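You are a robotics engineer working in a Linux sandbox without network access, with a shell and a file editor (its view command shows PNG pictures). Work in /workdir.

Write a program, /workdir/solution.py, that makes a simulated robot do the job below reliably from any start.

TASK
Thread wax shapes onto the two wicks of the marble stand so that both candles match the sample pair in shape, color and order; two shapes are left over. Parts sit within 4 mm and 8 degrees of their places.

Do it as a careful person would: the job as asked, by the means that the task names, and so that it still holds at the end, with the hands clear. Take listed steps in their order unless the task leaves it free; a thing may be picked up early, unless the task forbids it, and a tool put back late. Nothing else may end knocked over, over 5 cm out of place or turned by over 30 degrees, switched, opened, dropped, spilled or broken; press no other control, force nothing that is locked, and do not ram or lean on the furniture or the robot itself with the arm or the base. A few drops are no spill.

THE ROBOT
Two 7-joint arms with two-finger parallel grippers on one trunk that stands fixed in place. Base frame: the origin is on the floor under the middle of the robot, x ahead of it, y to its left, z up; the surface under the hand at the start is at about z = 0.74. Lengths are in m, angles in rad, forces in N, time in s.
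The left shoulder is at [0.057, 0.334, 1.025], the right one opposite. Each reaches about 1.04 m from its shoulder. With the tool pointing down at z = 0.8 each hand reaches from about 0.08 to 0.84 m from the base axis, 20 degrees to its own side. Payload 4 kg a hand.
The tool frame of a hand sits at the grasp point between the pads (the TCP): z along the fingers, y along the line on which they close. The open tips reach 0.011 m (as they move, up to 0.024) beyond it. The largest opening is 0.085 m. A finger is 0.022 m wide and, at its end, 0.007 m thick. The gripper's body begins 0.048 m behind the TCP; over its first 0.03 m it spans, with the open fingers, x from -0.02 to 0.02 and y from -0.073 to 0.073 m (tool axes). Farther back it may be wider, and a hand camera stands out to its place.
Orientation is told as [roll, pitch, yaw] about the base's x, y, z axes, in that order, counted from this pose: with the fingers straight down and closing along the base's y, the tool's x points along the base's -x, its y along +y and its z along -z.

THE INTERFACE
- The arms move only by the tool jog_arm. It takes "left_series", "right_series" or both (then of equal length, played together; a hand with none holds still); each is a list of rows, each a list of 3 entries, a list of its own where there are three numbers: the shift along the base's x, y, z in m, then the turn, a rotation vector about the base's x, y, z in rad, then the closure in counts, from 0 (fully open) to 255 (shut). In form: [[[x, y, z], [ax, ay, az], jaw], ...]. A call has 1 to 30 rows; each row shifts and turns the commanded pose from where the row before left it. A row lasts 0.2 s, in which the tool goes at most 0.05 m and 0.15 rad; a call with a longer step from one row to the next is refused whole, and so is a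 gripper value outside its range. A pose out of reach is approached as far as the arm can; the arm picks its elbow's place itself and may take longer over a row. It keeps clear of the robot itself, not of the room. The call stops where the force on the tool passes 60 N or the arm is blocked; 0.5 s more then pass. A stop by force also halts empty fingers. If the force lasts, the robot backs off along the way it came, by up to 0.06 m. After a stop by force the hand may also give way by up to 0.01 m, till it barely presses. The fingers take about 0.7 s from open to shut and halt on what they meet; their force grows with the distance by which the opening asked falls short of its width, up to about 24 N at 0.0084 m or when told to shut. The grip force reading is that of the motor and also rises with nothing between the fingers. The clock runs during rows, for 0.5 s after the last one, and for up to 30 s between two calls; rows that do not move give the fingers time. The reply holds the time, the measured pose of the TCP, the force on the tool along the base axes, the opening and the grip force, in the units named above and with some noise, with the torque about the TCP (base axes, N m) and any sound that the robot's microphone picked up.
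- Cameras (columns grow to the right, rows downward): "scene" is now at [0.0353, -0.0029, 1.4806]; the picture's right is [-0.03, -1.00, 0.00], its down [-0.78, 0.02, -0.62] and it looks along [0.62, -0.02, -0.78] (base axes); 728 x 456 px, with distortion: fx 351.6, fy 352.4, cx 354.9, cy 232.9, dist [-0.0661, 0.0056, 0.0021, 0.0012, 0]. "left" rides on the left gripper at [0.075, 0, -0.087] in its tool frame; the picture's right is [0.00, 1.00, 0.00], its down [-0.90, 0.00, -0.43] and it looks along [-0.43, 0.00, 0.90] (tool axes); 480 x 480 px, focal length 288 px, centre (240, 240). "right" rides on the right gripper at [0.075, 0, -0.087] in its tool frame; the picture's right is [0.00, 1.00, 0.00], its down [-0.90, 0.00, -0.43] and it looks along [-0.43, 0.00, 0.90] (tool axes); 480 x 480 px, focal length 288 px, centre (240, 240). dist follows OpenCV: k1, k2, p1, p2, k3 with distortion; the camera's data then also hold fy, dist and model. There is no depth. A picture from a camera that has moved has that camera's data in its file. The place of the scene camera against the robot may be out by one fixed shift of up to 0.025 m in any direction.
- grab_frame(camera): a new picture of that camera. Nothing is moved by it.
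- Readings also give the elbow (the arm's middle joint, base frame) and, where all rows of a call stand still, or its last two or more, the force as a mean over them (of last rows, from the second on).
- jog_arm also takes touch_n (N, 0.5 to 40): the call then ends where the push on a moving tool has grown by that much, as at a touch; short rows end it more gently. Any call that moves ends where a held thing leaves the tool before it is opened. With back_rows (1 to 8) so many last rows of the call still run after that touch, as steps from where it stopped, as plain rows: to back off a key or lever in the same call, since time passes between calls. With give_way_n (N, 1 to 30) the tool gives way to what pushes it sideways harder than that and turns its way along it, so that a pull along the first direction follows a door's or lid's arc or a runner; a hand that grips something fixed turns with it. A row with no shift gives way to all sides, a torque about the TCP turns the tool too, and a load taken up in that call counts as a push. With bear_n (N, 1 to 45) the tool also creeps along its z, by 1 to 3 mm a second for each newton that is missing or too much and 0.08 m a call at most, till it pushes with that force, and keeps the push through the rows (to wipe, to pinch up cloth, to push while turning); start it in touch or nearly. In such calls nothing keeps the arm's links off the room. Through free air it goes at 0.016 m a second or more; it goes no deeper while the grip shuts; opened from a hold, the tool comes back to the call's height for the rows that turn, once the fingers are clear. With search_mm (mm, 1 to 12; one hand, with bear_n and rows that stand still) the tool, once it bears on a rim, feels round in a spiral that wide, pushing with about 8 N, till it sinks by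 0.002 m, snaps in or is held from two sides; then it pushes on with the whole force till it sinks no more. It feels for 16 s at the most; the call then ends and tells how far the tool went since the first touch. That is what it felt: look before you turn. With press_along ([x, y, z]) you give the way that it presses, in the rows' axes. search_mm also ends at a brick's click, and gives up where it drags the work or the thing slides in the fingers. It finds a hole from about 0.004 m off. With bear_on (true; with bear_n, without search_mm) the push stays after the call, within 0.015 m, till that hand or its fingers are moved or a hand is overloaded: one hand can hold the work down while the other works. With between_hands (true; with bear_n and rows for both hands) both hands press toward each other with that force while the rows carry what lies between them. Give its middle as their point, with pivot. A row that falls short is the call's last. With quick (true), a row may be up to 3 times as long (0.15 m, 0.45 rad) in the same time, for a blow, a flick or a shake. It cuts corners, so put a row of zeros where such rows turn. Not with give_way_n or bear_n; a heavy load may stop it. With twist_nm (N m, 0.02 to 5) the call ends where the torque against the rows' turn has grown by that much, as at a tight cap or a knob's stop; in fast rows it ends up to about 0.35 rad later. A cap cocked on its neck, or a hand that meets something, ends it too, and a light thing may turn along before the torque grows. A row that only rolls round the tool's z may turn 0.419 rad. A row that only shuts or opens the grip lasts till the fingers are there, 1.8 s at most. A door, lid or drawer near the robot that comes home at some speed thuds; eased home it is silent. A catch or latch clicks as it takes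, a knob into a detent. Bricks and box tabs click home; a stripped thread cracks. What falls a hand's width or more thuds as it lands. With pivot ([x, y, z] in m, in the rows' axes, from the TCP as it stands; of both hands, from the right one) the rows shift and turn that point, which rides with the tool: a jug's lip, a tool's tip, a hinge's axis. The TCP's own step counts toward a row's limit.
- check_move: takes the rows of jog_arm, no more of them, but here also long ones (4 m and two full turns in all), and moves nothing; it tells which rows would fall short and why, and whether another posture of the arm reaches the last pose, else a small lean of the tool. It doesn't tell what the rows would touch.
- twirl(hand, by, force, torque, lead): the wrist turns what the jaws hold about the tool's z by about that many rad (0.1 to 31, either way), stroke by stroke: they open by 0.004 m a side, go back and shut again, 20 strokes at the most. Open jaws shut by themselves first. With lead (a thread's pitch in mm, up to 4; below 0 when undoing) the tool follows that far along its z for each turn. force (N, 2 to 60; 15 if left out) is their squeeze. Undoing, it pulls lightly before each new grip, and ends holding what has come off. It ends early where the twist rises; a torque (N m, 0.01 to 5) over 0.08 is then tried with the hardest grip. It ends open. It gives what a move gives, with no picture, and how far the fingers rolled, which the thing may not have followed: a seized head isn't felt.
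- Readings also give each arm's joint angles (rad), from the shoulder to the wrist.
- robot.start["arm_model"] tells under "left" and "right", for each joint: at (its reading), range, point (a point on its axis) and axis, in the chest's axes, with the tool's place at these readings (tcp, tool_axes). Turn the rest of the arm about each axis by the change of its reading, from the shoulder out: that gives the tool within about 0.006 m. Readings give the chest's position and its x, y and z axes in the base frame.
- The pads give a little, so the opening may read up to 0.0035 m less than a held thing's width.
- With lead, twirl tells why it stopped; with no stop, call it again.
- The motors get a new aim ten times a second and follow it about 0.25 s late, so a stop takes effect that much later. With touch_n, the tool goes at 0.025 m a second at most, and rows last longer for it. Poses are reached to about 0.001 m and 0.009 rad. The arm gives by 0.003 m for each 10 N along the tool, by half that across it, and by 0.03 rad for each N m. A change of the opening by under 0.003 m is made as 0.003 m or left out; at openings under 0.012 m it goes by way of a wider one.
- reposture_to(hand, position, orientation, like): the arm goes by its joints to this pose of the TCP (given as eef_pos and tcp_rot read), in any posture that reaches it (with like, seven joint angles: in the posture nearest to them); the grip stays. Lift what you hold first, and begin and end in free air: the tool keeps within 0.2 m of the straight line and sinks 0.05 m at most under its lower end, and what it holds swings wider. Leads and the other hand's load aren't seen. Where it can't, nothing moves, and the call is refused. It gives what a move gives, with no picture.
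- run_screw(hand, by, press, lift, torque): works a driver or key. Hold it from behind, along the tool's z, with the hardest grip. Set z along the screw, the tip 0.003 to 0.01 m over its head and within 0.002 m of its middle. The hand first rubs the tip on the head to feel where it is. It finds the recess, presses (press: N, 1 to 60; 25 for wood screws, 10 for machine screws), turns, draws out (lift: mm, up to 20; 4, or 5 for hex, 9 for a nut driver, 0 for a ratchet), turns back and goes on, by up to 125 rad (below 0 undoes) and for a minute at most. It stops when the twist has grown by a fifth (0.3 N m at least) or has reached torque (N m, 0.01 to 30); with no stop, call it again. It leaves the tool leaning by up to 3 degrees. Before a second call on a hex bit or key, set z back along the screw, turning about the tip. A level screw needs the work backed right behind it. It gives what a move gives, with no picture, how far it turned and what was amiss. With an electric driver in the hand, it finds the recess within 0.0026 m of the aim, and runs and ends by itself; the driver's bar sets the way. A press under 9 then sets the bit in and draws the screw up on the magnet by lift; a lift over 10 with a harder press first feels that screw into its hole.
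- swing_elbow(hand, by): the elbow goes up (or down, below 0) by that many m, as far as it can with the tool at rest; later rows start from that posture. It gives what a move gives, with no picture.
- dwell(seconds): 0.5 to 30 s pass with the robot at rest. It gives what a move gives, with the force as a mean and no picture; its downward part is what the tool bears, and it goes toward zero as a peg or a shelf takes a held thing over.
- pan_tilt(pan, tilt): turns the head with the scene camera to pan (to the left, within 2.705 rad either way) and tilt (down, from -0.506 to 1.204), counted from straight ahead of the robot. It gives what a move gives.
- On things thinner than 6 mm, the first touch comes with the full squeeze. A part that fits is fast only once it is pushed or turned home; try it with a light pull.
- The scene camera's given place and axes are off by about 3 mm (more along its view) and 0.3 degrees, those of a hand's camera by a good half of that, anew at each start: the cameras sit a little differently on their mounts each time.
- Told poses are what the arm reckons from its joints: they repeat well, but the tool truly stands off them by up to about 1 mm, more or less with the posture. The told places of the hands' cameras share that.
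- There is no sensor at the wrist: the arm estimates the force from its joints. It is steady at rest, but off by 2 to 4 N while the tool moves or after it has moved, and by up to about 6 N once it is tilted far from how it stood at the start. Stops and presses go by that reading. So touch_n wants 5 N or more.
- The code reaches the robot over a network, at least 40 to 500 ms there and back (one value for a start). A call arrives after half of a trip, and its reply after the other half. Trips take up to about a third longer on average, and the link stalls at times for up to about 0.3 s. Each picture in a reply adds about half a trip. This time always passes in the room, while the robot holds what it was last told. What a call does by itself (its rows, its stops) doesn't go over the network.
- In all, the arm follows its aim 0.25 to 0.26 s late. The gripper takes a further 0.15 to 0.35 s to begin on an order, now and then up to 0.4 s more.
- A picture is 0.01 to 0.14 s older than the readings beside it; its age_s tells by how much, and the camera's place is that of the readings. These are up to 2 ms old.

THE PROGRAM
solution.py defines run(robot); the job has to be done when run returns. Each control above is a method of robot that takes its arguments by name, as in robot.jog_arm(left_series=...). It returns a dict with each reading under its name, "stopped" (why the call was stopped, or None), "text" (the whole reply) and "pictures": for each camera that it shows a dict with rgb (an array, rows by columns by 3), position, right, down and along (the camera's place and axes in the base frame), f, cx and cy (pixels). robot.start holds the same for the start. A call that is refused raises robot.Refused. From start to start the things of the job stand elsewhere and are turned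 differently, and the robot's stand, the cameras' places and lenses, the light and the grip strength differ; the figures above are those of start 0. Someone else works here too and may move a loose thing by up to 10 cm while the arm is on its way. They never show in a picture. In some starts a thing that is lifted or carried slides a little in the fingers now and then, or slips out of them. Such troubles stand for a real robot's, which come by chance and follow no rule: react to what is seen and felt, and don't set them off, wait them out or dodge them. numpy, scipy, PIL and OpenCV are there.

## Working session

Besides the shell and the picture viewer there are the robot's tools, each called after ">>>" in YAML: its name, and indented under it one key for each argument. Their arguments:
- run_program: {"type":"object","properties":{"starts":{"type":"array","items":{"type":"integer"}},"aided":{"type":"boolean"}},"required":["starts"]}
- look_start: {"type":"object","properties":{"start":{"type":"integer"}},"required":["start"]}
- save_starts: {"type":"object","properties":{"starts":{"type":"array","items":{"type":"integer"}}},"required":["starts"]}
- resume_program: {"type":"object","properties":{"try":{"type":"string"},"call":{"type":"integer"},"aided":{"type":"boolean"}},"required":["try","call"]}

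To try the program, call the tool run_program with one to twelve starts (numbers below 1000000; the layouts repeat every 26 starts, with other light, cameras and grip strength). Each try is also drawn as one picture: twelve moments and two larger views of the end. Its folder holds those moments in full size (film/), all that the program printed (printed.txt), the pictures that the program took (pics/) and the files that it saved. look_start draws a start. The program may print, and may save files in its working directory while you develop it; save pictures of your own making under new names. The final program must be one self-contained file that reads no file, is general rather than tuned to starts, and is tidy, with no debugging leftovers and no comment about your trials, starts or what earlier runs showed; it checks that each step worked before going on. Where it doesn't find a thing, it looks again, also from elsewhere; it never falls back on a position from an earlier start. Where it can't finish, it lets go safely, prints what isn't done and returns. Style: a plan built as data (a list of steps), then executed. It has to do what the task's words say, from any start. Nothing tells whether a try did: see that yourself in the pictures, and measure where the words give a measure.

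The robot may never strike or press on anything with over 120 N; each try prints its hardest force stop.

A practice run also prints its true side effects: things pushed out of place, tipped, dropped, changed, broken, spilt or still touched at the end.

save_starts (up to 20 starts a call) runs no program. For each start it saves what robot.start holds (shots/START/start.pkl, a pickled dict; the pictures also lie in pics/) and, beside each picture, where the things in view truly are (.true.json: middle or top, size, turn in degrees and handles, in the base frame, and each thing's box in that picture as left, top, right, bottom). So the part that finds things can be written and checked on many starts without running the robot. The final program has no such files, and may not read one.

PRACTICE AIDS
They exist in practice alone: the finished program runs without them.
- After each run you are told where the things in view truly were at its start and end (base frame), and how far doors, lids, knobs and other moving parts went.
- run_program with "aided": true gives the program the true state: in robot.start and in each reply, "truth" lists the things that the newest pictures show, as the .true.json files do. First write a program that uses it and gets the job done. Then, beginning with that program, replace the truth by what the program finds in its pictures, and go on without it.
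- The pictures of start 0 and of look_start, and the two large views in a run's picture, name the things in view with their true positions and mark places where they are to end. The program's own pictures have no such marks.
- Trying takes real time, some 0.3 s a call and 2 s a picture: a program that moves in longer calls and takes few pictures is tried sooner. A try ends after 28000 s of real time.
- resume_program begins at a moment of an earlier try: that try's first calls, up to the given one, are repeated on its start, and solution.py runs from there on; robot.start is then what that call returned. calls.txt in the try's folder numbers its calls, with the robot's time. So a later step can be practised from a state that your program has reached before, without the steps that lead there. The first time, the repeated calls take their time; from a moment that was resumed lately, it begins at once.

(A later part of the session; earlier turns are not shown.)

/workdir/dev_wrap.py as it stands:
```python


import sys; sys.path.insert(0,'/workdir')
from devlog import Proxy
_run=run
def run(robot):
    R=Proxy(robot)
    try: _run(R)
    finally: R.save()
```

```bash
cd /workdir && wc -l src/*.py dev_wrap.py && cat src/p0_head.py src/p1_view.py
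```

```text
  214 src/p0_head.py
  160 src/p1_view.py
  309 src/p2_find.py
  160 src/p3_hand.py
  117 src/p4_motion.py
  140 src/p5_plan.py
  376 src/p6_job.py
    9 dev_wrap.py
 1485 total
"""Thread wax shapes onto the two wicks of the marble stand so that they match the sample pair.

The hand works tilted, with its camera straight above the grasp point. The camera then looks down
the bore of the shape that it holds, and the wick passes in front of the gripper's body, so that a
shape can be guided down to its seat. Bore and wick are measured with the same camera, which
cancels the error of its mounting.
"""
import itertools
from contextlib import suppress
from dataclasses import dataclass, field, replace
from functools import cache, cached_property, partial

import cv2
import numpy as np
from scipy import ndimage
from scipy.optimize import linear_sum_assignment
from scipy.spatial.distance import cdist
from scipy.spatial.transform import Rotation

TABLE = 0.74
UP = np.array([0.0, 0.0, 1.0])
ZONE = ((0.38, 1.08), (-0.64, 0.68))  # x and y range of the table that is searched


# ---------------------------------------------------------------- the things of the job

def heading_vector(angle):
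    return np.array([np.cos(angle), np.sin(angle), 0.0])


def direction_of(vector):
    return np.arctan2(vector[1], vector[0])


def distance(a, b):
    """How far two points are apart, seen from above."""
    return np.linalg.norm((a - b)[:2])


def about_z(angle):
    s, c = np.sin(angle), np.cos(angle)
    return np.array([[c, -s, 0], [s, c, 0], [0, 0, 1]])


def circle(radius, z, count=24):
    turn = (np.arange(count) + 0.5) * 2 * np.pi / count
    return np.stack([radius * np.cos(turn), radius * np.sin(turn), np.full(count, z)], -1)


def wrap(angle, period=2 * np.pi):
    return (angle + period / 2) % period - period / 2


def at_height(point, z):
    return np.array([point[0], point[1], z])


@dataclass(frozen=True)
class Form:
    """A body round a vertical bore. A form with flat sides has one of them facing its x axis."""
    name: str
    profile: tuple  # (radius, height) from the foot up
    sides: int = 0
    rests: tuple = (np.pi / 2,)  # the angles by which it can lie tipped over

    @property
    def height(self):
        return self.profile[-1][1]

    @property
    def radius(self):
        return max(r for r, _ in self.profile)

    @property
    def width(self):
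        return 2 * self.radius * (np.cos(np.pi / self.sides) if self.sides else 1.0)

    @property
    def period(self):
        return 2 * np.pi / self.sides

    @property
    def waist(self):
        """The height at which it is widest."""
        return np.mean([z for r, z in self.profile if r == self.radius])

    @cached_property
    def points(self):
        return np.vstack([circle(r, z, self.sides or 32) for r, z in self.profile])


DISC = Form("disc", ((0.0235, 0.0), (0.0255, 0.003), (0.0255, 0.010), (0.0235, 0.013)))
DRUM = Form("drum", ((0.0220, 0.0), (0.0230, 0.002), (0.0230, 0.018), (0.0220, 0.020)))
HEXAGON = Form("hexagon", ((0.026, 0.0), (0.026, 0.016)), sides=6)
CUBE = Form("cube", ((0.0226, 0.0), (0.0226, 0.026)), sides=4)
BALL = Form("ball", tuple((0.019 * np.sin(a), 0.016 * (1 - np.cos(a) / np.cos(0.25)))
                          for a in np.linspace(0.25, np.pi - 0.25, 9)))
CONE = Form("cone", ((0.020, 0.0), (0.020, 0.006), (0.007, 0.030)), rests=(2.07, np.pi))
KIT = (("teal", DRUM), ("red", DRUM), ("white", DISC), ("purple", DISC),
       ("yellow", HEXAGON), ("blue", HEXAGON), ("orange", CUBE), ("pink", BALL),
       ("green", BALL), ("yellow", BALL), ("red", CONE), ("white", CONE))
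LEFT_OVER = 2
BORE, COUNTERSINK = 0.0023, 0.0038  # radii

SLAB = (0.18, 0.085, 0.022)   # the marble stand
BLOCK = (0.186, 0.088, 0.05)  # the base of the sample pair
WICK_OFFSET = 0.045           # from the middle of either, along its length
WICK_RADIUS = 0.0015
WICK_LENGTHS = (0.117, 0.137)


def box_points(size):
    return np.array(list(itertools.product((-0.5, 0.5), (-0.5, 0.5), (0, 1)))) * size


def placed(points, position, yaw=0.0):
    return points @ about_z(yaw).T + position


@dataclass(eq=False)
class Shape:
    colour: str
    form: Form
    position: np.ndarray  # the middle of its foot, were it upright
    yaw: float = 0.0
    lean: np.ndarray = field(default_factory=lambda: np.zeros(3))  # a turn about its middle

    def __str__(self):
        return f"{self.colour} {self.form.name}"

    @property
    def kind(self):
        return self.colour, self.form

    @property
    def lying(self):
        return np.linalg.norm(self.lean) > np.pi / 4

    def moved(self, shift, turn=0.0):
        return replace(self, position=self.position + shift, yaw=self.yaw + turn,
                       lean=about_z(turn) @ self.lean)

    def place(self, points):
        """Where points of its form are."""
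        middle = UP * self.form.height / 2
        turn = cv2.Rodrigues(self.lean)[0] @ about_z(self.yaw)
        return (points - middle) @ turn.T + middle + self.position

    @cached_property
    def body(self):
        return self.place(self.form.points)

    @property
    def bottom(self):
        return self.body[:, 2].min()

    @property
    def column(self):
        radius = np.linalg.norm((self.body - self.position)[:, :2], axis=1).max()
        return (*self.position[:2], radius, self.body[:, 2].max())

    def tipped(self, angle, yaw):
        """The shape on the same ground, tipped over by an angle toward the yaw."""
        shape = replace(self, yaw=yaw, lean=angle * heading_vector(yaw + np.pi / 2))
        return shape.moved(UP * (self.bottom - shape.bottom))


@dataclass(eq=False)
class Base:
    """The stand or the sample's block. Its yaw points from wick 0, the short one, to wick 1."""
    size: tuple
    position: np.ndarray
    yaw: float
    stacks: tuple = field(default_factory=lambda: ([], []))  # (colour, form, yaw against the base)

    @property
    def body(self):
        return placed(box_points(self.size), self.position, self.yaw)

    def moved(self, shift, turn=0.0):
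        return replace(self, position=self.position + shift, yaw=self.yaw + turn)

    def ground(self, point):
        """The height of the base or of the table, whichever is under a point."""
        local = np.abs((point - self.position) @ about_z(self.yaw))
        return TABLE + self.size[2] * all(local[:2] < np.array(self.size[:2]) / 2)

    def foot(self, wick):
        along = (2 * wick - 1) * WICK_OFFSET * heading_vector(self.yaw)
        return self.position + along + UP * self.size[2]

    def tip(self, wick):
        return self.foot(wick) + UP * WICK_LENGTHS[wick]

    def seat(self, wick):
        return self.foot(wick) + UP * sum(form.height for _, form, _ in self.stacks[wick])

    def shapes(self, wick):
        heights = np.cumsum([0] + [form.height for _, form, _ in self.stacks[wick]])
        return [Shape(colour, form, self.foot(wick) + UP * height, self.yaw + turn)
                for (colour, form, turn), height in zip(self.stacks[wick], heights)]

    def candle(self, wick):
        """A body round all that is on a wick."""
        return np.vstack([circle(0.028, 0) + end for end in (self.foot(wick), self.seat(wick))])

    def wick_columns(self):
        return [(*self.tip(wick)[:2], WICK_RADIUS, self.tip(wick)[2]) for wick in (0, 1)]

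    def columns(self):
        grid = itertools.product(np.linspace(-0.47, 0.47, 17), np.linspace(-0.44, 0.44, 9), [1])
        top = placed(np.array(list(grid)) * self.size, self.position, self.yaw)
        stacked = [shape.column for wick in (0, 1) for shape in self.shapes(wick)]
        return [(x, y, 0.007, z) for x, y, z in top] + stacked + self.wick_columns()


# ---------------------------------------------------------------- pictures

# Shades of each colour against the table's wood: log red/green, log green/blue, log brightness.
PALETTE = {
    "wood": ((0.00, -0.03, 0.08), (-0.02, -0.08, 0.07), (0.01, 0.03, 0.00),
             (0.00, 0.00, -0.11), (0.02, 0.09, -0.14), (0.04, 0.15, -0.41)),
    "white": ((-0.12, -0.25, 0.44), (-0.10, -0.22, 0.17), (-0.07, -0.16, -0.21)),
    "dark": ((-0.08, -0.20, -0.79), (-0.05, -0.14, -1.19), (0.02, -0.01, -1.70)),
    "brown": ((0.05, -0.13, -0.33), (0.12, 0.03, -0.74), (0.26, 0.24, -1.06)),
    "red": ((0.31, -0.26, 0.15), (0.46, -0.15, -0.32), (0.60, -0.13, -0.47),
            (0.74, -0.14, -0.56), (0.90, -0.13, -0.71)),
    "pink": ((0.17, -0.31, 0.23), (0.15, -0.21, -0.02), (0.22, -0.23, -0.14)),
    "orange": ((0.15, 0.09, -0.01), (0.20, 0.31, -0.25), (0.25, 0.52, -0.44),
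               (0.31, 0.83, -0.65)),
    "yellow": ((-0.06, 0.36, 0.25), (-0.05, 0.69, 0.08), (-0.02, 1.05, -0.30)),
    "green": ((-0.28, 0.03, 0.01), (-0.26, 0.17, -0.36)),
    "teal": ((-0.47, -0.23, -0.03), (-0.55, -0.15, -0.62)),
    "blue": ((-0.37, -0.50, -0.21), (-0.26, -0.43, -0.28)),
    "purple": ((0.02, -0.56, 0.11), (0.10, -0.56, -0.25)),
}
SHADE_SPREAD = np.array([0.03, 0.05, 0.16], np.float32)
COLOURS = tuple(PALETTE)
HIDDEN = -1
MATCH, UNSURE, WOOD, FOREIGN = 1, 0, -1, -2
CELL = 0.004


@cache
def table_grid(z):
    x, y = np.meshgrid(np.arange(*ZONE[0], CELL), np.arange(*ZONE[1], CELL), indexing="ij")
    return np.stack([x, y, np.full_like(x, z)], -1)


def disc_kernel(radius):
    size = 2 * int(round(radius)) + 1
    return cv2.getStructuringElement(cv2.MORPH_ELLIPSE, (size, size))


def climb(score, start, steps, rounds=4):
    """Maximise score by pattern search; the steps are halved after each round."""
    point, steps = np.array(start, float), np.array(steps, float)
    best = score(point)
    for _ in range(rounds):
        for _ in range(12):
            trials = [point + sign * step for step in np.diag(steps)[steps > 0] for sign in (1, -1)]
            scores = [score(trial) for trial in trials]
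            if max(scores, default=best) <= best:
                break
            best, point = max(scores), trials[int(np.argmax(scores))]
        steps = steps / 2
    return point, best


class View:
    """A picture with its camera. The covers are convex bodies that hide parts of it."""

    def __init__(self, picture, covers=()):
        self.rgb = np.asarray(picture["rgb"], np.float32)
        self.position = np.asarray(picture["position"], float)
        self.axes = np.array([picture["right"], picture["down"], picture["along"]], float)
        self.focal = picture["f"]
        self.centre = np.array([picture["cx"], picture["cy"]], float) - 0.5
        self.size = self.rgb.shape[:2]
        self.covered = self.mask(*covers, grow=3)

    def project(self, points):
        local = (points - self.position) @ self.axes.T
        slopes = np.clip(local[..., :2] / np.maximum(local[..., 2:], 1e-3), -9, 9)
        return slopes * self.focal + self.centre

    def hull(self, body):
        return cv2.convexHull(self.project(body).astype(np.float32))[:, 0]

    def mask(self, *bodies, grow=0):
        mask = np.zeros(self.size, np.uint8)
        for body in bodies:
            cv2.fillConvexPoly(mask, np.round(self.hull(body) * 8).astype(np.int32), 1, shift=3)
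        return cv2.dilate(mask, disc_kernel(grow)) > 0

    def from_above(self, image, z):
        """An image of the picture's size, laid onto the table's grid at a height."""
        pixels = self.project(table_grid(z)).astype(np.float32)
        return cv2.remap(image, pixels, None, cv2.INTER_NEAREST)

    @cached_property
    def shades(self):
        smooth = cv2.GaussianBlur(self.rgb, (0, 0), 0.6) + 1
        red, green, blue = np.moveaxis(smooth, -1, 0)
        woody = ((red > 1.07 * green) & (red < 1.42 * green) & (green > 1.2 * blue)
                 & (green < 1.75 * blue) & (green > 35) & ~self.covered)
        on_table = woody & self.mask(table_grid(TABLE)[::5, ::5].reshape(-1, 3))
        chosen = next((m for m in (on_table, woody) if m.sum() > 500), ~self.covered)
        logs = np.log(smooth / np.median(smooth[chosen], axis=0) + 0.1) - np.log(1.1)
        return np.dstack([-np.diff(logs), logs.mean(-1)]).astype(np.float32)

    @cached_property
    def labels(self):
        """For each pixel its colour's index in COLOURS, or HIDDEN."""
        scaled = self.shades / SHADE_SPREAD
        gaps = [np.min([np.square(scaled - np.float32(shade) / SHADE_SPREAD).sum(-1)
                        for shade in shades], axis=0) for shades in PALETTE.values()]
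        return np.where(self.covered, HIDDEN, np.argmin(gaps, axis=0)).astype(np.int8)

    def votes(self, colour, doubtful=(), ignored=()):
        """For each pixel whether it has this colour, is wood, is foreign to both, or can't tell."""
        votes = np.select([self.labels == COLOURS.index(colour), self.labels == COLOURS.index("wood"),
                           np.isin(self.labels, [HIDDEN] + [COLOURS.index(c) for c in doubtful])],
                          [MATCH, WOOD, UNSURE], FOREIGN)
        return np.where(self.mask(*ignored, grow=2), UNSURE, votes).astype(np.float32)

    def zones(self, image, body):
        """The values of an image inside a body's outline and in a rim round it; 0 off the picture."""
        hull = self.hull(body)
        rim = int(np.clip(0.2 * np.ptp(hull, axis=0).min(), 2, 25))
        low = np.floor(hull.min(0)).astype(int) - rim - 1
        size = np.ceil(hull.max(0)).astype(int) + rim + 2 - low
        if size.max() > 700:
            return np.zeros(1), np.zeros(1)
        zones, corners = np.zeros(size[::-1], np.uint8), np.round((hull - low) * 8).astype(np.int32)
        cv2.polylines(zones, [corners], True, 1, 2 * rim, shift=3)
        cv2.fillConvexPoly(zones, corners, 2, shift=3)
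        shift = np.float32([[1, 0, -low[0]], [0, 1, -low[1]]])
        window = cv2.warpAffine(image, shift, zones.shape[::-1], flags=cv2.INTER_NEAREST)
        return window[zones == 2], window[zones == 1]

    def overlap(self, votes, body):
        """How well a body's outline fits a lone patch of the colour with these votes, 0 to 1."""
        inside, rim = self.zones(votes, body)
        spill = 1.5 * np.sum(rim == MATCH) + 0.3 * np.sum((rim == FOREIGN) | (rim == UNSURE))
        return np.sum(inside == MATCH) / (inside.size - 0.6 * np.sum(inside == UNSURE) + spill + 1)

    @cached_property
    def edges(self):
        """Edge strength times the cosine and sine of twice the edge's direction."""
        logs = np.log(cv2.GaussianBlur(self.rgb, (0, 0), 0.7) + 0.15 * self.rgb.mean() + 1)
        gx, gy = cv2.Sobel(logs, cv2.CV_32F, 1, 0) / 8, cv2.Sobel(logs, cv2.CV_32F, 0, 1) / 8
        power = (gx * gx + gy * gy).mean(-1)
        gain = 1 / (power + 0.012 ** 2) ** 0.75
        return (gx * gx - gy * gy).mean(-1) * gain, (2 * gx * gy).mean(-1) * gain

    def edge_strength(self, pixels, directions):
        """How strongly edges run along the directions at the pixels; 0 where these are covered."""
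        where = [pixels[..., 1], pixels[..., 0]]
        twice = 2 * np.arctan2(directions[..., 1], directions[..., 0])
        cosine, sine = (ndimage.map_coordinates(part, where, order=1) for part in self.edges)
        covered = ndimage.map_coordinates(self.covered, where, order=0)
        return np.where(covered, 0.0, -cosine * np.cos(twice) - sine * np.sin(twice))

    def loop_strength(self, pixels):
        return self.edge_strength(pixels, np.roll(pixels, -1, 0) - np.roll(pixels, 1, 0))

    def outline_strength(self, body, count=120):
        hull = self.hull(body)
        loop = np.vstack([hull, hull[:1]])
        way = np.r_[0, np.cumsum(np.linalg.norm(np.diff(loop, axis=0), axis=1))]
        marks = np.linspace(0, way[-1], count, endpoint=False)
        pixels = np.stack([np.interp(marks, way, loop[:, i]) for i in (0, 1)], -1)
        return self.loop_strength(pixels).mean()
```

```bash
cd /workdir && cat src/p2_find.py
```

```text
# ---------------------------------------------------------------- finding things

DEBUG = []
EDGE_WEIGHT = 0.1
SWEEP = np.linspace(-0.018, 0.018, 181)  # the offsets at which a wick is looked for
WAX_COLOURS = tuple(dict.fromkeys(colour for colour, _ in KIT))
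GLARE = {"red": ("pink",), "orange": ("brown",), "teal": ("green",)}  # how else a colour may show


def fitted(thing, score, shift, turn=0.0, rise=0.0):
    """Shift, turn and raise a thing to where it scores best; returns it with that score."""
    by, best = climb(lambda by: score(thing.moved(by[:3], by[3])), np.zeros(4), (shift, shift, rise, turn))
    return thing.moved(by[:3], by[3]), best


def fit_shape(shape, score, shift, rise=0.0):
    if shape.lying or not shape.form.sides:
        return fitted(shape, score, shift, 0.08 * shape.lying, rise)
    shape, _ = fitted(shape, score, shift)
    turns = np.linspace(0, shape.form.period, 8, endpoint=False)
    shape = max((shape.moved(0, turn) for turn in turns), key=score)
    return fitted(shape, score, shift / 2, 0.08, rise)


def patches(plan, inner, outer):
    """For each cell how well a patch round it fills the inner kernel and spares the outer one."""
    inside = cv2.filter2D(np.sign(plan), -1, inner / inner.sum(dtype=np.float32))
    return inside - 2 * cv2.filter2D(np.maximum(plan, 0), -1, outer / outer.sum(dtype=np.float32))


def peaks(response, count, least, width, apart=0.03):
    """The places before the robot where a response is greatest."""
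    grid, places = table_grid(TABLE), []
    response = np.where(np.abs(grid[..., 1]) < width, response, -np.inf)
    while len(places) < count and response.max() > least:
        places.append(grid.reshape(-1, 3)[response.argmax()])
        response[np.linalg.norm(grid - places[-1], axis=-1) < apart] = -np.inf
    return places


def wax_votes(view, colour, bases):
    ignored = [base.candle(wick) for base in bases for wick in (0, 1) if base.stacks[wick]]
    ignored += [base.body for base in bases if colour == "white" or base.size == BLOCK]
    return view.votes(colour, GLARE.get(colour, ()), ignored)


def likeness(view, votes, thing):
    """How well a thing matches a picture in colour and in its edges."""
    return view.overlap(votes, thing.body) + EDGE_WEIGHT * view.outline_strength(thing.body)


def find_shapes(views, kinds, bases):
    """The loose shapes of these kinds that the pictures show, each with its likeness."""
    inner, outer = disc_kernel(0.014 / CELL), disc_kernel(0.044 / CELL)
    outer[3:-3, 3:-3] -= disc_kernel(0.044 / CELL - 3)
    places, fits = [], []
    for view, colour in itertools.product(views, dict.fromkeys(colour for colour, _ in kinds)):
        votes = wax_votes(view, colour, bases)
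        for place in peaks(patches(view.from_above(votes, TABLE + 0.016), inner, outer), 3, 0.0, 0.56):
            place = at_height(place, max([TABLE] + [base.ground(place) for base in bases]))
            places.append(place)
            column = next(i for i, other in enumerate(places) if np.linalg.norm(other - place) < 0.025)
            fits += [((row, column), fit_shape(Shape(*kind, place), partial(likeness, view, votes), 0.004))
                     for row, kind in enumerate(kinds) if kind[0] == colour]
    best = dict(sorted(fits, key=lambda entry: entry[1][1]))
    gains = np.zeros((len(kinds), len(places)))
    for key, (_, score) in best.items():
        gains[key] = max(0, score - 0.55)
    return [best[key] for key in zip(*linear_sum_assignment(gains, maximize=True)) if gains[key]]


def base_votes(view, size):
    if size == SLAB:
        return view.votes("white", WAX_COLOURS)
    return view.votes("brown", WAX_COLOURS + ("dark",))


def find_bases(views, size):
    """What may be the stand or the sample's block, likeliest first; a yaw may be half a turn off."""
    cells = np.moveaxis(np.mgrid[-32:33, -32:33], 0, -1) * CELL
    yaws, fits = np.radians(np.arange(0, 180, 10)), []
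    beyond = [(np.abs(cells @ about_z(yaw)[:2, :2]) - np.array(size[:2]) / 2).max(-1) for yaw in yaws]
    for view in views:
        votes = base_votes(view, size)
        plan, score = view.from_above(votes, TABLE + 0.7 * size[2]), partial(likeness, view, votes)
        response = np.max([patches(plan, b < 0, (b > 0.008) & (b < 0.024)) for b in beyond], axis=0)
        fits += [fitted(max((Base(size, place, yaw) for yaw in yaws), key=score), score, 0.008, 0.1)
                 for place in peaks(response, 3, -0.4, 0.42, apart=0.08)]
    bases = []
    DEBUG[:] = []
    for base, best in sorted(fits, key=lambda fit: -fit[1]):
        if best > 0.5 and all(np.linalg.norm(base.position - b.position) > 0.06 for b in bases):
            bases.append(base)
            DEBUG.append((base.position[:2].round(2), best))
    return bases


def refit_base(views, base):
    """A base, placed by hand camera pictures; None if they don't show it near its place."""
    votes = [base_votes(view, base.size) for view in views]
    base, best = fitted(base, lambda b: np.mean([view.overlap(v, b.body)
                                                 for view, v in zip(views, votes)]), 0.008, 0.08)
    if best < 0.55:
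        return None
    return fitted(base, lambda b: sum(view.outline_strength(b.body) for view in views), 0.001, 0.015)[0]


def has_left(view, stand):
    """Whether a picture shows bare wood over much of the place where the stand should be."""
    inside, _ = view.zones(base_votes(view, SLAB), stand.body)
    return np.sum(inside == WOOD) > 0.2 * np.sum(inside != UNSURE) + 0.01 * inside.size


def find_displays(views, bases):
    """Columns for the large pale things behind the work, taken to be as tall as a standing leaflet."""
    ignored, grid = [base.body for base in bases], table_grid(TABLE)
    plans = [np.sign(view.from_above(view.votes("white", ("dark", "brown"), ignored), TABLE))
             for view in views]
    pale = cv2.morphologyEx(np.uint8(sum(plans) > 0), cv2.MORPH_OPEN, np.ones((5, 5), np.uint8))
    patch, count = ndimage.label(pale)
    areas = np.bincount(patch.ravel(), minlength=count + 1) * CELL ** 2
    floor = np.isin(patch, patch[grid[..., 0] < 0.58])
    display = (patch > 0) & (areas[patch] > 0.008) & ~floor
    return [(x, y, 0.006, TABLE + 0.27) for x, y, _ in grid[::3, ::3][display[::3, ::3]]]


# ---------------------------------------------------------------- measuring from close by

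def bore_darkness(view, shape):
    """How much darker than round it the picture is where a shape's bore would open, 0 to 1."""
    top = shape.form.height
    brightness = view.rgb.max(-1)
    bore, around = (np.median(ndimage.map_coordinates(brightness, view.project(shape.place(ring)).T[::-1]))
                    for ring in (circle(0.001, top), circle(0.0055, top)))
    return 1 - bore / (around + 1)


def fit_close(view, shape):
    """A shape placed by its outline and its bore in a picture from close above."""
    return fit_shape(shape, lambda s: 3 * view.outline_strength(s.body) + bore_darkness(view, s), 0.001)[0]


def examine(view, shape, bases):
    """How a loose shape stands or lies, from a picture above it; None if it isn't near its place."""
    votes = wax_votes(view, shape.colour, bases)
    upright, match = fit_shape(shape.tipped(0, shape.yaw), partial(likeness, view, votes), 0.003)
    upright = fit_close(view, upright)
    if match > 0.8 and bore_darkness(view, upright) > 0.5:
        return upright

    def score(other):
        return likeness(view, votes, other) + 0.3 * bore_darkness(view, other)
    tipped = [fitted(upright.tipped(angle, yaw), score, 0.003, 0.15)[0]
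              for angle in shape.form.rests for yaw in np.radians(np.arange(0, 360, 30))]
    best = max([upright] + tipped, key=score)
    return fit_close(view, best) if likeness(view, votes, best) > 0.65 else None


def fit_threaded(view, shape):
    """A shape on a wick, with its height and turn as a picture shows them; None if it isn't there."""
    votes = view.votes(shape.colour, GLARE.get(shape.colour, ()))

    def share(other):
        inside, _ = view.zones(votes, other.body)
        return np.sum(inside == MATCH) / max(np.sum(inside != UNSURE), inside.size / 3)
    shape, _ = fit_shape(shape, lambda s: share(s) + view.outline_strength(s.body), 0.0, rise=0.003)
    DEBUG[:] = [share(shape), view.outline_strength(shape.body)]
    return shape if share(shape) > 0.8 else None


def bore_strength(view, shape):
    """How well the edges of a held shape's bore, seen from above, lie on edges of the picture."""
    height, sunk = shape.form.height, COUNTERSINK - BORE
    rim, mouth, end = (view.project(shape.place(circle(radius, z))) for radius, z in
                       ((COUNTERSINK, height), (BORE, height - sunk), (BORE, sunk)))

    def within(loop, other):
        radius = np.linalg.norm(other - other.mean(0), axis=1).mean()
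        return np.clip(radius + 1 - np.linalg.norm(loop - other.mean(0), axis=1), 0, 1)
    opening = np.r_[view.loop_strength(end) * within(end, mouth),
                    view.loop_strength(mouth) * within(mouth, end)]
    seen = within(end, mouth).sum() + within(mouth, end).sum()
    return view.loop_strength(rim).mean() + opening.sum() / max(seen, len(end))


def fit_held(view, shape, pose):
    """Where a shape sits between the fingers; it can slide, and lean about their closing line."""
    def moved(by):
        return replace(shape, position=shape.position + by[:3], yaw=shape.yaw + by[3],
                       lean=shape.lean + by[4] * pose.axes[:, 1])

    def score(by):
        return 3 * view.outline_strength(moved(by).body) + bore_strength(view, moved(by))
    steps = (0.001, 0.001, 0.002, 0.03 * bool(shape.form.sides), 0.04)
    starts = [(0, 0, -0.003 * bool(lean), 0, lean) for lean in (0, -0.1, 0.1)]
    by, best = max((climb(score, start, steps) for start in starts), key=lambda fit: fit[1])
    return moved(by), best


def wick_profile(view, wick, low, high):
    """How clearly something as thin as a wick stands out, for offsets across the line of sight."""
    across = np.cross(UP, wick - view.position)
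    across /= np.linalg.norm(across)
    line = np.linspace(at_height(wick, low), at_height(wick, high), int((high - low) / 0.002) + 2)
    pixels = view.project(line + SWEEP[:, None, None] * across).astype(np.float32)
    hidden = 1.0 - cv2.remap((~view.covered).astype(np.float32), pixels, None, cv2.INTER_NEAREST)
    logs = np.log(cv2.remap(view.rgb, pixels, None, cv2.INTER_CUBIC).clip(0) + 0.15 * view.rgb.mean() + 1)
    strip = ndimage.gaussian_filter1d(6 * logs - 5 * logs.mean(-1, keepdims=True), 1.5, axis=1)

    def mean(values, middle, half):
        band = np.abs(SWEEP - middle) < half + 1e-6
        return ndimage.correlate1d(values, band / band.sum(), axis=0, mode="nearest")

    def spread(about, *band):
        return (mean(strip ** 2, *band) - 2 * about * mean(strip, *band) + about ** 2).mean(-1).clip(0)
    flanks = [(side * (WICK_RADIUS + 0.0011), 0.0006) for side in (-1, 1)]
    beside = [mean(strip, *flank) for flank in flanks]
    signal = np.sqrt(np.minimum(*(spread(ground, 0, WICK_RADIUS + 0.0001) for ground in beside)))
    noise = (np.sqrt(sum(spread(ground, *flank) for ground, flank in zip(beside, flanks)))
             + np.sqrt(np.square(beside[0] - beside[1]).mean(-1)) / 2)
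    return across, ((signal - noise) / (signal + noise + 0.03) * (1 - mean(hidden, 0, 0.003))).mean(1)


def measure_wick(views, stand, wick, top=None):
    """Where a wick's tip is, from pictures taken from its sides; None if they don't show it."""
    tip = stand.tip(wick)
    top = top or tip[2]
    low = max(stand.seat(wick)[2] + 0.002, top - 0.09)
    sightings = []
    for view in views:
        across, profile = wick_profile(view, tip, low, top - 0.003)
        profile[np.abs(SWEEP) > 0.015] = 0
        if profile.max() > 0.05:
            sightings.append((across[:2], SWEEP[profile.argmax()]))
    if len(sightings) < 2:
        return None
    shift, _, _, (_, crossing) = np.linalg.lstsq(*zip(*sightings), rcond=None)
    return tip + (*shift, 0) if crossing > 0.2 else None


def measure_stand(views, stand):
    """The stand, placed by its wicks and turned by which is the taller; None if that doesn't show."""
    stand = refit_base(views, stand)
    tips = [stand and measure_wick(views, stand, wick, stand.tip(0)[2]) for wick in (0, 1)]
    if any(tip is None for tip in tips):
        return None
    low, high = stand.tip(0)[2] + 0.003, stand.tip(1)[2] - 0.003
    tall = [np.mean([wick_profile(view, tip, low, high)[1][np.abs(SWEEP) < 0.0011].max()
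                     for view in views]) for tip in tips]
    DEBUG[:] = tall
    if abs(tall[1] - tall[0]) < 0.15:
        return None
    along = (tips[1] - tips[0]) * np.sign(tall[1] - tall[0])
    return replace(stand, position=at_height(np.mean(tips, axis=0), TABLE), yaw=direction_of(along))


# ---------------------------------------------------------------- reading the sample

def stack_score(view, shapes):
    """The picture's area that has the colours of shapes stacked bottom up, less that which hasn't."""
    drawn = np.full(view.size, HIDDEN, np.int8)
    for shape in shapes:
        cv2.fillConvexPoly(drawn, np.round(view.hull(shape.body) * 8).astype(np.int32),
                           COLOURS.index(shape.colour), shift=3)
    known = (drawn != HIDDEN) & ~view.covered
    return np.sum(np.where(view.labels[known] == drawn[known], 1, -0.7))


def likely_stacks(views, block, wick):
    """What may be on one of the sample's wicks, with scores. Flat sides are square or cornerwise."""
    parts = [(colour, form, turn) for colour, form in KIT
             for turn in ((0, form.period / 2) if form.sides else (0,))]

    def scored(stack):
        shapes = replace(block, stacks=(stack, stack)).shapes(wick)
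        return sum(stack_score(view, shapes) for view in views), stack

    def takes(stack, part):
        return (all(form is not CONE and (colour, form) != part[:2] for colour, form, _ in stack)
                and sum(form.height for _, form, _ in stack + [part]) < max(WICK_LENGTHS))
    found, beam = [], [(0, [])]
    while beam:
        grown = [scored(stack + [part]) for _, stack in beam for part in parts if takes(stack, part)]
        beam = sorted(grown, key=lambda entry: -entry[0])[:10]
        found += beam
    return found


def read_sample(views, block):
    """The sample with its stacks, the taller on wick 1; None if the pictures don't bear them out."""
    def score(base):
        return sum(stack_score(view, base.shapes(wick)) for view in views for wick in (0, 1))
    for _ in range(2):
        pairs = itertools.product(*(likely_stacks(views, block, wick) for wick in (0, 1)))
        pairs = [(a + b, (one, other)) for (a, one), (b, other) in pairs
                 if not {part[:2] for part in one} & {part[:2] for part in other}]
        DEBUG[:] = sorted(pairs, key=lambda pair: -pair[0])[:2]
        stacks = max(pairs, key=lambda pair: pair[0])[1]
        block, best = fitted(replace(block, stacks=stacks), score, 0.003, 0.03)
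    area = sum(np.sum(view.mask(*(shape.body for shape in block.shapes(wick))))
               for view in views for wick in (0, 1))
    DEBUG.append(best / area)
    if sum(map(len, stacks)) != len(KIT) - LEFT_OVER or best < 0.4 * area:
        return None
    if block.seat(0)[2] > block.seat(1)[2]:
        return replace(block, yaw=block.yaw + np.pi, stacks=stacks[::-1])
    return block
```

```bash
cd /workdir && cat src/p3_hand.py src/p4_motion.py
```

```text
# ---------------------------------------------------------------- the hand and its reach

SIDES = {"left": 1, "right": -1}
SHOULDERS = {side: np.array([0.057, 0.334 * sign, 1.025]) for side, sign in SIDES.items()}
FINGERS_DOWN = np.diag([-1.0, 1.0, -1.0])
CAMERA = np.array([0.075, 0.0, -0.087])  # in the tool frame
WRIST = 0.3095          # behind the TCP
OPEN = 0.085
PLAY = 0.016            # by which the jaws open wider than a shape
SQUEEZE = 0.005         # by which they are told to shut further
TILT = np.radians(38)   # puts the hand's camera straight above the lowest corner of the fingers
AHEAD = 0.005           # of the TCP lies that corner, and with it the bore of a held shape
HOLD = 0.0265           # height of the TCP over the foot of a held shape
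CARRY = TABLE + 0.07    # heights of the TCP: with a shape, low over the other shapes,
SIGHT = TABLE + 0.21    # with a shape, above the wicks,
CRUISE = TABLE + 0.23   # empty,
SURVEY = TABLE + 0.32   # and above all that is on the table


@dataclass(frozen=True)
class Pose:
    """The fingers lean by the tilt from straight down toward the heading; the camera is on top."""
    position: np.ndarray
    heading: float
    tilt: float = TILT

    @property
    def axes(self):
        s, c = np.sin(self.tilt), np.cos(self.tilt)
        return about_z(self.heading) @ np.array([[c, 0, s], [0, -1, 0], [s, 0, -c]])

    def at(self, z):
        return replace(self, position=at_height(self.position, z))

    def shifted(self, ahead=0.0, left=0.0, up=0.0):
        return replace(self, position=self.position + about_z(self.heading) @ (ahead, left, up))


@dataclass(frozen=True)
class Grip:
    """A shape between the fingers of a hand, as both stand at one moment."""
    side: str
    pose: Pose
    shape: Shape

    @property
    def width(self):
        return np.ptp(self.shape.body @ self.pose.axes[:, 1])

    @property
    def regular(self):
        """Whether the shape can be threaded from this grip: upright, at the usual tilt, by its flats."""
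        return (not self.shape.lying and abs(self.pose.tilt - TILT) < 0.05
                and self.width < self.shape.form.width + 0.002)

    @property
    def upright_tilt(self):
        """The tilt of the hand at which the shape would be upright."""
        return self.pose.tilt - self.shape.lean @ self.pose.axes[:, 1]

    @property
    def open_hand(self):
        """The spheres of the hand, with the jaws as they come to the shape and leave it."""
        return hand_spheres(self.pose, self.width + PLAY)

    @property
    def spheres(self):
        """Those of the open hand, and a ring of them for the shape."""
        ring = circle(self.shape.column[2] - 0.005, self.shape.bottom + 0.005, 8)
        ring = np.c_[ring + at_height(self.shape.position, 0), np.full(8, 0.005)]
        return np.vstack([self.open_hand, ring])

    def carried_to(self, pose):
        shape, rotation = self.shape, pose.axes @ self.pose.axes.T
        half, turn = UP * shape.form.height / 2, pose.heading - self.pose.heading
        middle = rotation @ (shape.position + half - self.pose.position) + pose.position
        lean = cv2.Rodrigues(rotation @ cv2.Rodrigues(shape.lean)[0] @ about_z(-turn))[0].ravel()
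        return Grip(self.side, pose, replace(shape, position=middle - half, yaw=shape.yaw + turn, lean=lean))

    def aimed_at(self, point, heading, tilt=TILT):
        """The grip, carried so that the lower mouth of the shape's bore is at a point."""
        mouth = self.carried_to(Pose(np.zeros(3), heading, tilt)).shape.place(np.zeros(3))
        return self.carried_to(Pose(point - mouth, heading, tilt))


def finger_reach(opening):
    """How far the finger tips lie beyond the TCP; they swing on links as the jaws shut."""
    return np.sqrt(0.0571 ** 2 - (opening / 2 - 0.0049) ** 2) - 0.032


def hand_covers(pose, opening):
    """The parts of the gripper that its camera sees, as convex bodies."""
    half, tip = opening / 2, finger_reach(opening)
    pad = [(x, half + y, z) for x in (-0.011, 0.011) for y in (0, 0.009) for z in (tip, tip - 0.04)]
    links = [(x, half + y, tip + z) for x in (-0.012, 0.016)
             for y, z in ((0.004, -0.03), (0.004, -0.075), (0.012, -0.02), (0.028, -0.036),
                          (0.05, -0.068), (0.05, -0.08))]
    palm = [(x, y, z) for x in (-0.04, 0.04) for y in (-0.06, 0.06) for z in (-0.076, -0.08)]
    palm += [(x, y, -0.048) for x in (-0.018, 0.018) for y in (-0.06, 0.06)]
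    fingers = [np.array(part) * (1, side, 1) for part in (pad, links) for side in (1, -1)]
    return [part @ pose.axes.T + pose.position for part in fingers + [np.array(palm)]]


def hand_spheres(pose, opening):
    """Fingers, links, camera and wrist as rows of x, y, z and radius."""
    half, tip = opening / 2, finger_reach(opening)
    joints = np.array([(half + 0.002, tip - 0.005, 0.005), (half + 0.004, tip - 0.036, 0.006),
                       (half + 0.025, tip - 0.051, 0.007), (0.062, -0.08, 0.008),
                       (0.03, -0.085, 0.008)])
    finger = np.vstack([np.linspace(a, b, 5) for a, b in itertools.pairwise(joints)])
    spheres = [(x, side * y, z, r) for y, z, r in finger for x in (-0.006, 0.006) for side in (1, -1)]
    spheres += [(0, y, -0.068, 0.02) for y in (-0.02, 0, 0.02)] + [(0, 0, -0.112, 0.04)]
    spheres += [(0, 0, -z, 0.048) for z in np.linspace(0.16, WRIST, 7)]
    spheres = np.array(spheres + [(*CAMERA, 0.02)])
    return np.c_[spheres[:, :3] @ pose.axes.T + pose.position, spheres[:, 3]]


def gaps(spheres, columns):
    """How far each sphere is beside and above each column (x, y, radius, top)."""
    columns, radii = np.asarray(columns), spheres[:, 3:]
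    return (cdist(spheres[:, :2], columns[:, :2]) - columns[:, 2] - radii,
            spheres[:, 2:3] - radii - columns[:, 3])


def clearance(spheres, columns):
    return np.maximum(*gaps(spheres, columns)).min()


def lift_needed(spheres, columns, margin):
    beside, above = gaps(spheres, columns)
    return max(0.0, np.where(beside < margin, margin - above, 0).max())


def tightness(spheres, columns):
    """The cost of coming close to things; inf if there is no room."""
    room = clearance(spheres, columns)
    return np.inf if room < 0.002 else (max(0, 0.012 - room) / 0.005) ** 2


def bearing(side, point):
    return direction_of(point - SHOULDERS[side])


def facing(side, base):
    """The heading square to a base's long side, as far as an arm can turn to it."""
    straight = bearing(side, base.position)
    return straight + np.clip(wrap(base.yaw + np.pi / 2 - straight, np.pi), -0.8, 0.8)


def strain(side, pose):
    """How awkward it is for an arm to come down to a pose; inf if that is out of its reach."""
    turn = abs(wrap(pose.heading - bearing(side, pose.position))) if pose.tilt > 0.1 else 0
    descent = max(0, CRUISE - pose.position[2]) if pose.tilt > 0.5 else 0.1
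    wrist = pose.position - WRIST * pose.axes[:, 2] - SHOULDERS[side]
    near, far = np.linalg.norm(wrist), np.linalg.norm(wrist + UP * descent)
    if near < 0.27 or far > 0.725 or turn > np.radians(115):
        return np.inf
    return (max(0, 0.36 - near) / 0.05) ** 2 + (max(0, far - 0.66) / 0.04) ** 2 + (turn / 1.2) ** 2


class Failure(Exception):
    """The job can't go on."""


class Setback(Exception):
    """An attempt didn't work and may be made anew."""


class Hand:
    """One arm with its gripper and its camera."""
    REST_POSTURE = [-0.4, 0.35, 0.0, 1.5, -0.4, 0.7, 0.7]

    def __init__(self, robot, side):
        self.robot, self.side, self.jaw = robot, side, 0
        self.rest = Pose(np.array([0.62, 0.5 * SIDES[side], SURVEY + 0.05]), 0.0)
        self.camera_error = np.zeros(3)  # in the tool frame
        self.note(robot.start)

    def note(self, reply):
        """Keep the readings of a reply; returns why its call was stopped, or None."""
        self.position = np.array(reply[f"{self.side}_eef_pos"])
        self.axes = Rotation.from_euler("xyz", reply[f"{self.side}_tcp_rot"]).as_matrix() @ FINGERS_DOWN
        self.opening = reply[f"{self.side}_grip_width"]
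        self.holding = reply[f"{self.side}_grasp_force"] > 5
        return reply["stopped"]

    @property
    def pose(self):
        heading = np.arctan2(self.axes[0, 1], -self.axes[1, 1])
        tilt = np.arctan2(self.axes[:, 2] @ heading_vector(heading), -self.axes[2, 2])
        return Pose(self.position, heading, tilt)

    def numbers(self, pose):
        """A pose as five numbers, with the heading so that it never turns by way of the shoulder."""
        straight = bearing(self.side, pose.position)
        return np.array([*pose.position, straight + wrap(pose.heading - straight), pose.tilt])

    def way(self, poses, stride=0.025, turn=0.1):
        """The poses, a short step apart, that lead from where the hand is through those given."""
        steps = []
        for a, b in itertools.pairwise(map(self.numbers, [self.pose, *poses])):
            count = int(max(np.linalg.norm((b - a)[:3]) / stride, np.hypot(*(b - a)[3:]) / turn)) + 1
            steps += [Pose(p[:3], *p[3:]) for p in np.linspace(a, b, count + 1)[1:]]
        return steps

    def rows(self, way):
        places = [(self.position, self.axes)] + [(pose.position, pose.axes) for pose in way]
        return [[(q - p).tolist(), Rotation.from_matrix(b @ a.T).as_rotvec().tolist(), self.jaw]
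                for (p, a), (q, b) in itertools.pairwise(places)]

    def still(self, count):
        return [[[0, 0, 0], [0, 0, 0], self.jaw]] * count

    def play(self, rows, **options):
        """Run the rows; returns why they were stopped, or None."""
        for start in range(0, len(rows), 30):
            series = {f"{self.side}_series": rows[start:start + 30]}
            stopped = self.note(self.robot.jog_arm(**series, **options))
            if stopped:
                return stopped
        return None

    def reaches(self, *poses):
        rows = self.rows(self.way(poses, stride=0.4, turn=0.7))
        return "fall short" not in self.robot.check_move(**{f"{self.side}_series": rows})["text"]

    def go(self, *poses):
        stopped = self.play(self.rows(self.way(poses)) + self.still(2))
        if stopped:
            raise Setback(stopped)

    def align(self, pose):
        """Go to a pose and work off what the arm falls short of it."""
        for _ in range(4):
            self.go(pose)
            if distance(self.position, pose.position) < 0.0004:
                break
        if np.linalg.norm(self.position - pose.position) > 0.003:
            raise Setback(f"the {self.side} hand doesn't reach its place")

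    def move_to_height(self, z, stride=0.025, **options):
        """Go straight up or down; returns why that was stopped, or None."""
        count = int(abs(z - self.position[2]) / stride) + 1
        row = [[0, 0, (z - self.position[2]) / count], [0, 0, 0], self.jaw]
        return self.play([row] * count, **options)

    def rise_to(self, z):
        if z > self.position[2]:
            self.move_to_height(z)

    def feel_down_to(self, z):
        return self.move_to_height(z, stride=0.005, touch_n=8)

    def set_opening(self, width):
        """The jaws take this opening along with the next move."""
        self.jaw = int(np.clip(round(255 * (1 - width / OPEN)), 0, 255))

    def move_jaws(self, width):
        self.set_opening(width)
        self.play(self.still(3))

    def look(self, *covers):
        picture = self.robot.grab_frame(camera=self.side)["pictures"][self.side]
        picture = {**picture, "position": picture["position"] - self.axes @ self.camera_error}
        return View(picture, hand_covers(self.pose, self.opening) + list(covers))

    def park(self):
        """Go out of the way, into a posture that leaves all joints room to turn."""
        self.rise_to(self.rest.position[2])
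        orientation = Rotation.from_matrix(self.rest.axes @ FINGERS_DOWN).as_euler("xyz")
        try:
            self.note(self.robot.reposture_to(hand=self.side, position=self.rest.position.tolist(),
                                              orientation=orientation.tolist(), like=self.REST_POSTURE))
        except self.robot.Refused:
            self.go(self.rest)
```

```bash
cd /workdir && cat src/p5_plan.py
```

```text
# ---------------------------------------------------------------- planning

ALL_ROUND = np.radians(np.arange(0, 360, 10))
DETOUR = 10  # the cost of putting a shape down to take it anew
TABLE_COLUMN = (0.0, 0.0, 2.0, TABLE)


@dataclass(frozen=True)
class Step:
    """Thread a shape onto a wick, turned by an angle against the stand."""
    wick: int
    colour: str
    form: Form
    turn: float

    def __str__(self):
        return f"{self.colour} {self.form.name} on the {('short', 'tall')[self.wick]} wick"

    @property
    def kind(self):
        return self.colour, self.form

    def twist(self, shape, stand):
        """By how much a shape is turned from how the step wants it."""
        return wrap(shape.yaw - stand.yaw - self.turn, self.form.period) if self.form.sides else 0.0

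    def is_met(self, shape, stand):
        hangs = shape.bottom > stand.seat(self.wick)[2] + 0.008
        return not hangs and abs(self.twist(shape, stand)) < np.radians(4.5)


def make_plan(sample):
    """The steps by their heights, so that neither candle gets in the way of work on the other."""
    steps = [(shape.position[2], Step(wick, *part)) for wick in (0, 1)
             for shape, part in zip(sample.shapes(wick), sample.stacks[wick])]
    return [step for _, step in sorted(steps, key=lambda entry: entry[0])]


def grip_styles(shape):
    """The ways to take a shape: extra cost, headings, tilt, and how far the bore is ahead of the TCP."""
    form = shape.form
    if shape.lying:
        return [(0, [shape.yaw], tilt, 0.0) for tilt in (0.0, 0.17)]
    around = shape.yaw + np.radians(np.arange(0, 360, 15))
    steep = [(1, around, tilt, 0.0) for tilt in (0.0, 0.17, 0.35)]
    if not form.sides:
        return [(0, ALL_ROUND, TILT, AHEAD)] + steep
    flats = shape.yaw + np.pi / 2 + form.period * np.arange(form.sides)
    return [(0, flats, TILT, AHEAD), (1.5, flats, TILT, -AHEAD), (1, around, TILT, AHEAD)] + steep


@dataclass
class Scene:
    """What is known of the table."""
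    stand: Base = None
    sample: Base = None
    displays: list = field(default_factory=list)
    loose: dict = field(default_factory=dict)   # shapes by their kinds
    places: list = field(default_factory=list)  # where shapes stood at first
    failed: list = field(default_factory=list)  # grips that led to a setback

    @property
    def bases(self):
        return [base for base in (self.stand, self.sample) if base]

    @property
    def kinds(self):
        """The kinds that aren't threaded."""
        threaded = [part[:2] for stack in self.stand.stacks for part in stack]
        return [kind for kind in KIT if kind not in threaded]

    def columns(self, without=None):
        columns = [shape.column for kind, shape in self.loose.items() if kind != without]
        return columns + [column for base in self.bases for column in base.columns()] + self.displays

    def note(self, views, wanted=()):
        """Take over the shapes that pictures show clearly, and the wanted ones if at all."""
        for kind in wanted:
            self.loose.pop(kind, None)
        for shape, score in find_shapes(views, self.kinds, self.bases):
            if score > 0.8 or shape.kind in wanted:
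                self.loose[shape.kind] = shape

    def release(self, grip, step):
        """The best way to seat a held shape on its wick: the cost and the grip at that moment."""
        stand, headings, tolerance = self.stand, ALL_ROUND, 0.015
        if step.form.sides:  # it would turn if it slid far down the wick by itself
            turns = stand.yaw + step.turn - grip.shape.yaw + step.form.period * np.arange(step.form.sides)
            headings, tolerance = grip.pose.heading + turns, 0.004
        others = np.array(self.sample.columns() + self.displays)

        def cost(seated):
            return (strain(grip.side, seated.pose) + tightness(seated.open_hand, others)
                    + self.hold_back(seated, step) / tolerance)
        seated = min((grip.aimed_at(stand.seat(step.wick), heading) for heading in headings), key=cost)
        return cost(seated), seated

    def hold_back(self, seated, step):
        """How far above its seat a shape has to be let go, for the hand to keep clear of the wicks."""
        columns = self.stand.wick_columns() + [shape.column for shape in self.stand.shapes(1 - step.wick)]
        return lift_needed(seated.open_hand, columns, 0.005)

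    def grips(self, shape, step):
        """The grips that can take a shape for a step, best first."""
        columns, options = np.array(self.columns(without=shape.kind)), []
        waist = at_height(shape.place(UP * shape.form.waist), shape.bottom + HOLD)

        def cost(grip):
            reach = strain(grip.side, grip.pose) + abs((waist - SHOULDERS[grip.side])[1])
            failures = sum(other.side == grip.side and other.shape.kind == shape.kind
                           and distance(other.pose.position, grip.pose.position) < 0.004
                           for other in self.failed)
            askew = (grip.width - shape.form.width) / 0.01
            return reach if reach == np.inf else reach + tightness(grip.open_hand, columns) + failures + askew
        for side, (extra, headings, tilt, ahead) in itertools.product(SIDES, grip_styles(shape)):
            grip = min((Grip(side, Pose(waist, heading, tilt).shifted(-ahead), shape)
                        for heading in headings), key=cost)
            onward = self.release(grip, step)[0] if grip.regular else np.inf
            options.append((cost(grip) + extra + (onward if onward < np.inf else DETOUR), grip))
        return [grip for total, grip in sorted(options, key=lambda option: option[0]) if total < np.inf]

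    def free_spot(self, grip):
        """The grip as it puts its shape down, as upright as can be, where it is easily taken anew."""
        columns, options = np.array(self.columns(without=grip.shape.kind)), []
        tilt = np.clip(grip.upright_tilt, 0, np.radians(75))
        for a, b in itertools.combinations_with_replacement(self.places, 2):
            spot = (a + b) / 2
            cost = 5 * distance(spot, grip.pose.position)
            cost += max(0, 0.04 - clearance(np.array([[*spot, 0.026]]), columns)) / 0.005
            headings = bearing(grip.side, spot) + np.array([-0.7, 0, 0.7])
            for pose in (Pose(spot + UP * HOLD, heading) for heading in headings):
                cost += min(2, tightness(hand_spheres(pose, OPEN), columns))
            for heading in headings:
                down = grip.aimed_at(spot, heading, tilt)
                lift = lift_needed(down.spheres, [TABLE_COLUMN], 0.001)
                down = grip.carried_to(down.pose.shifted(up=lift))
                options.append((cost + strain(grip.side, down.pose) + tightness(down.spheres, columns), down))
        return min(options, key=lambda option: option[0])[1]
```

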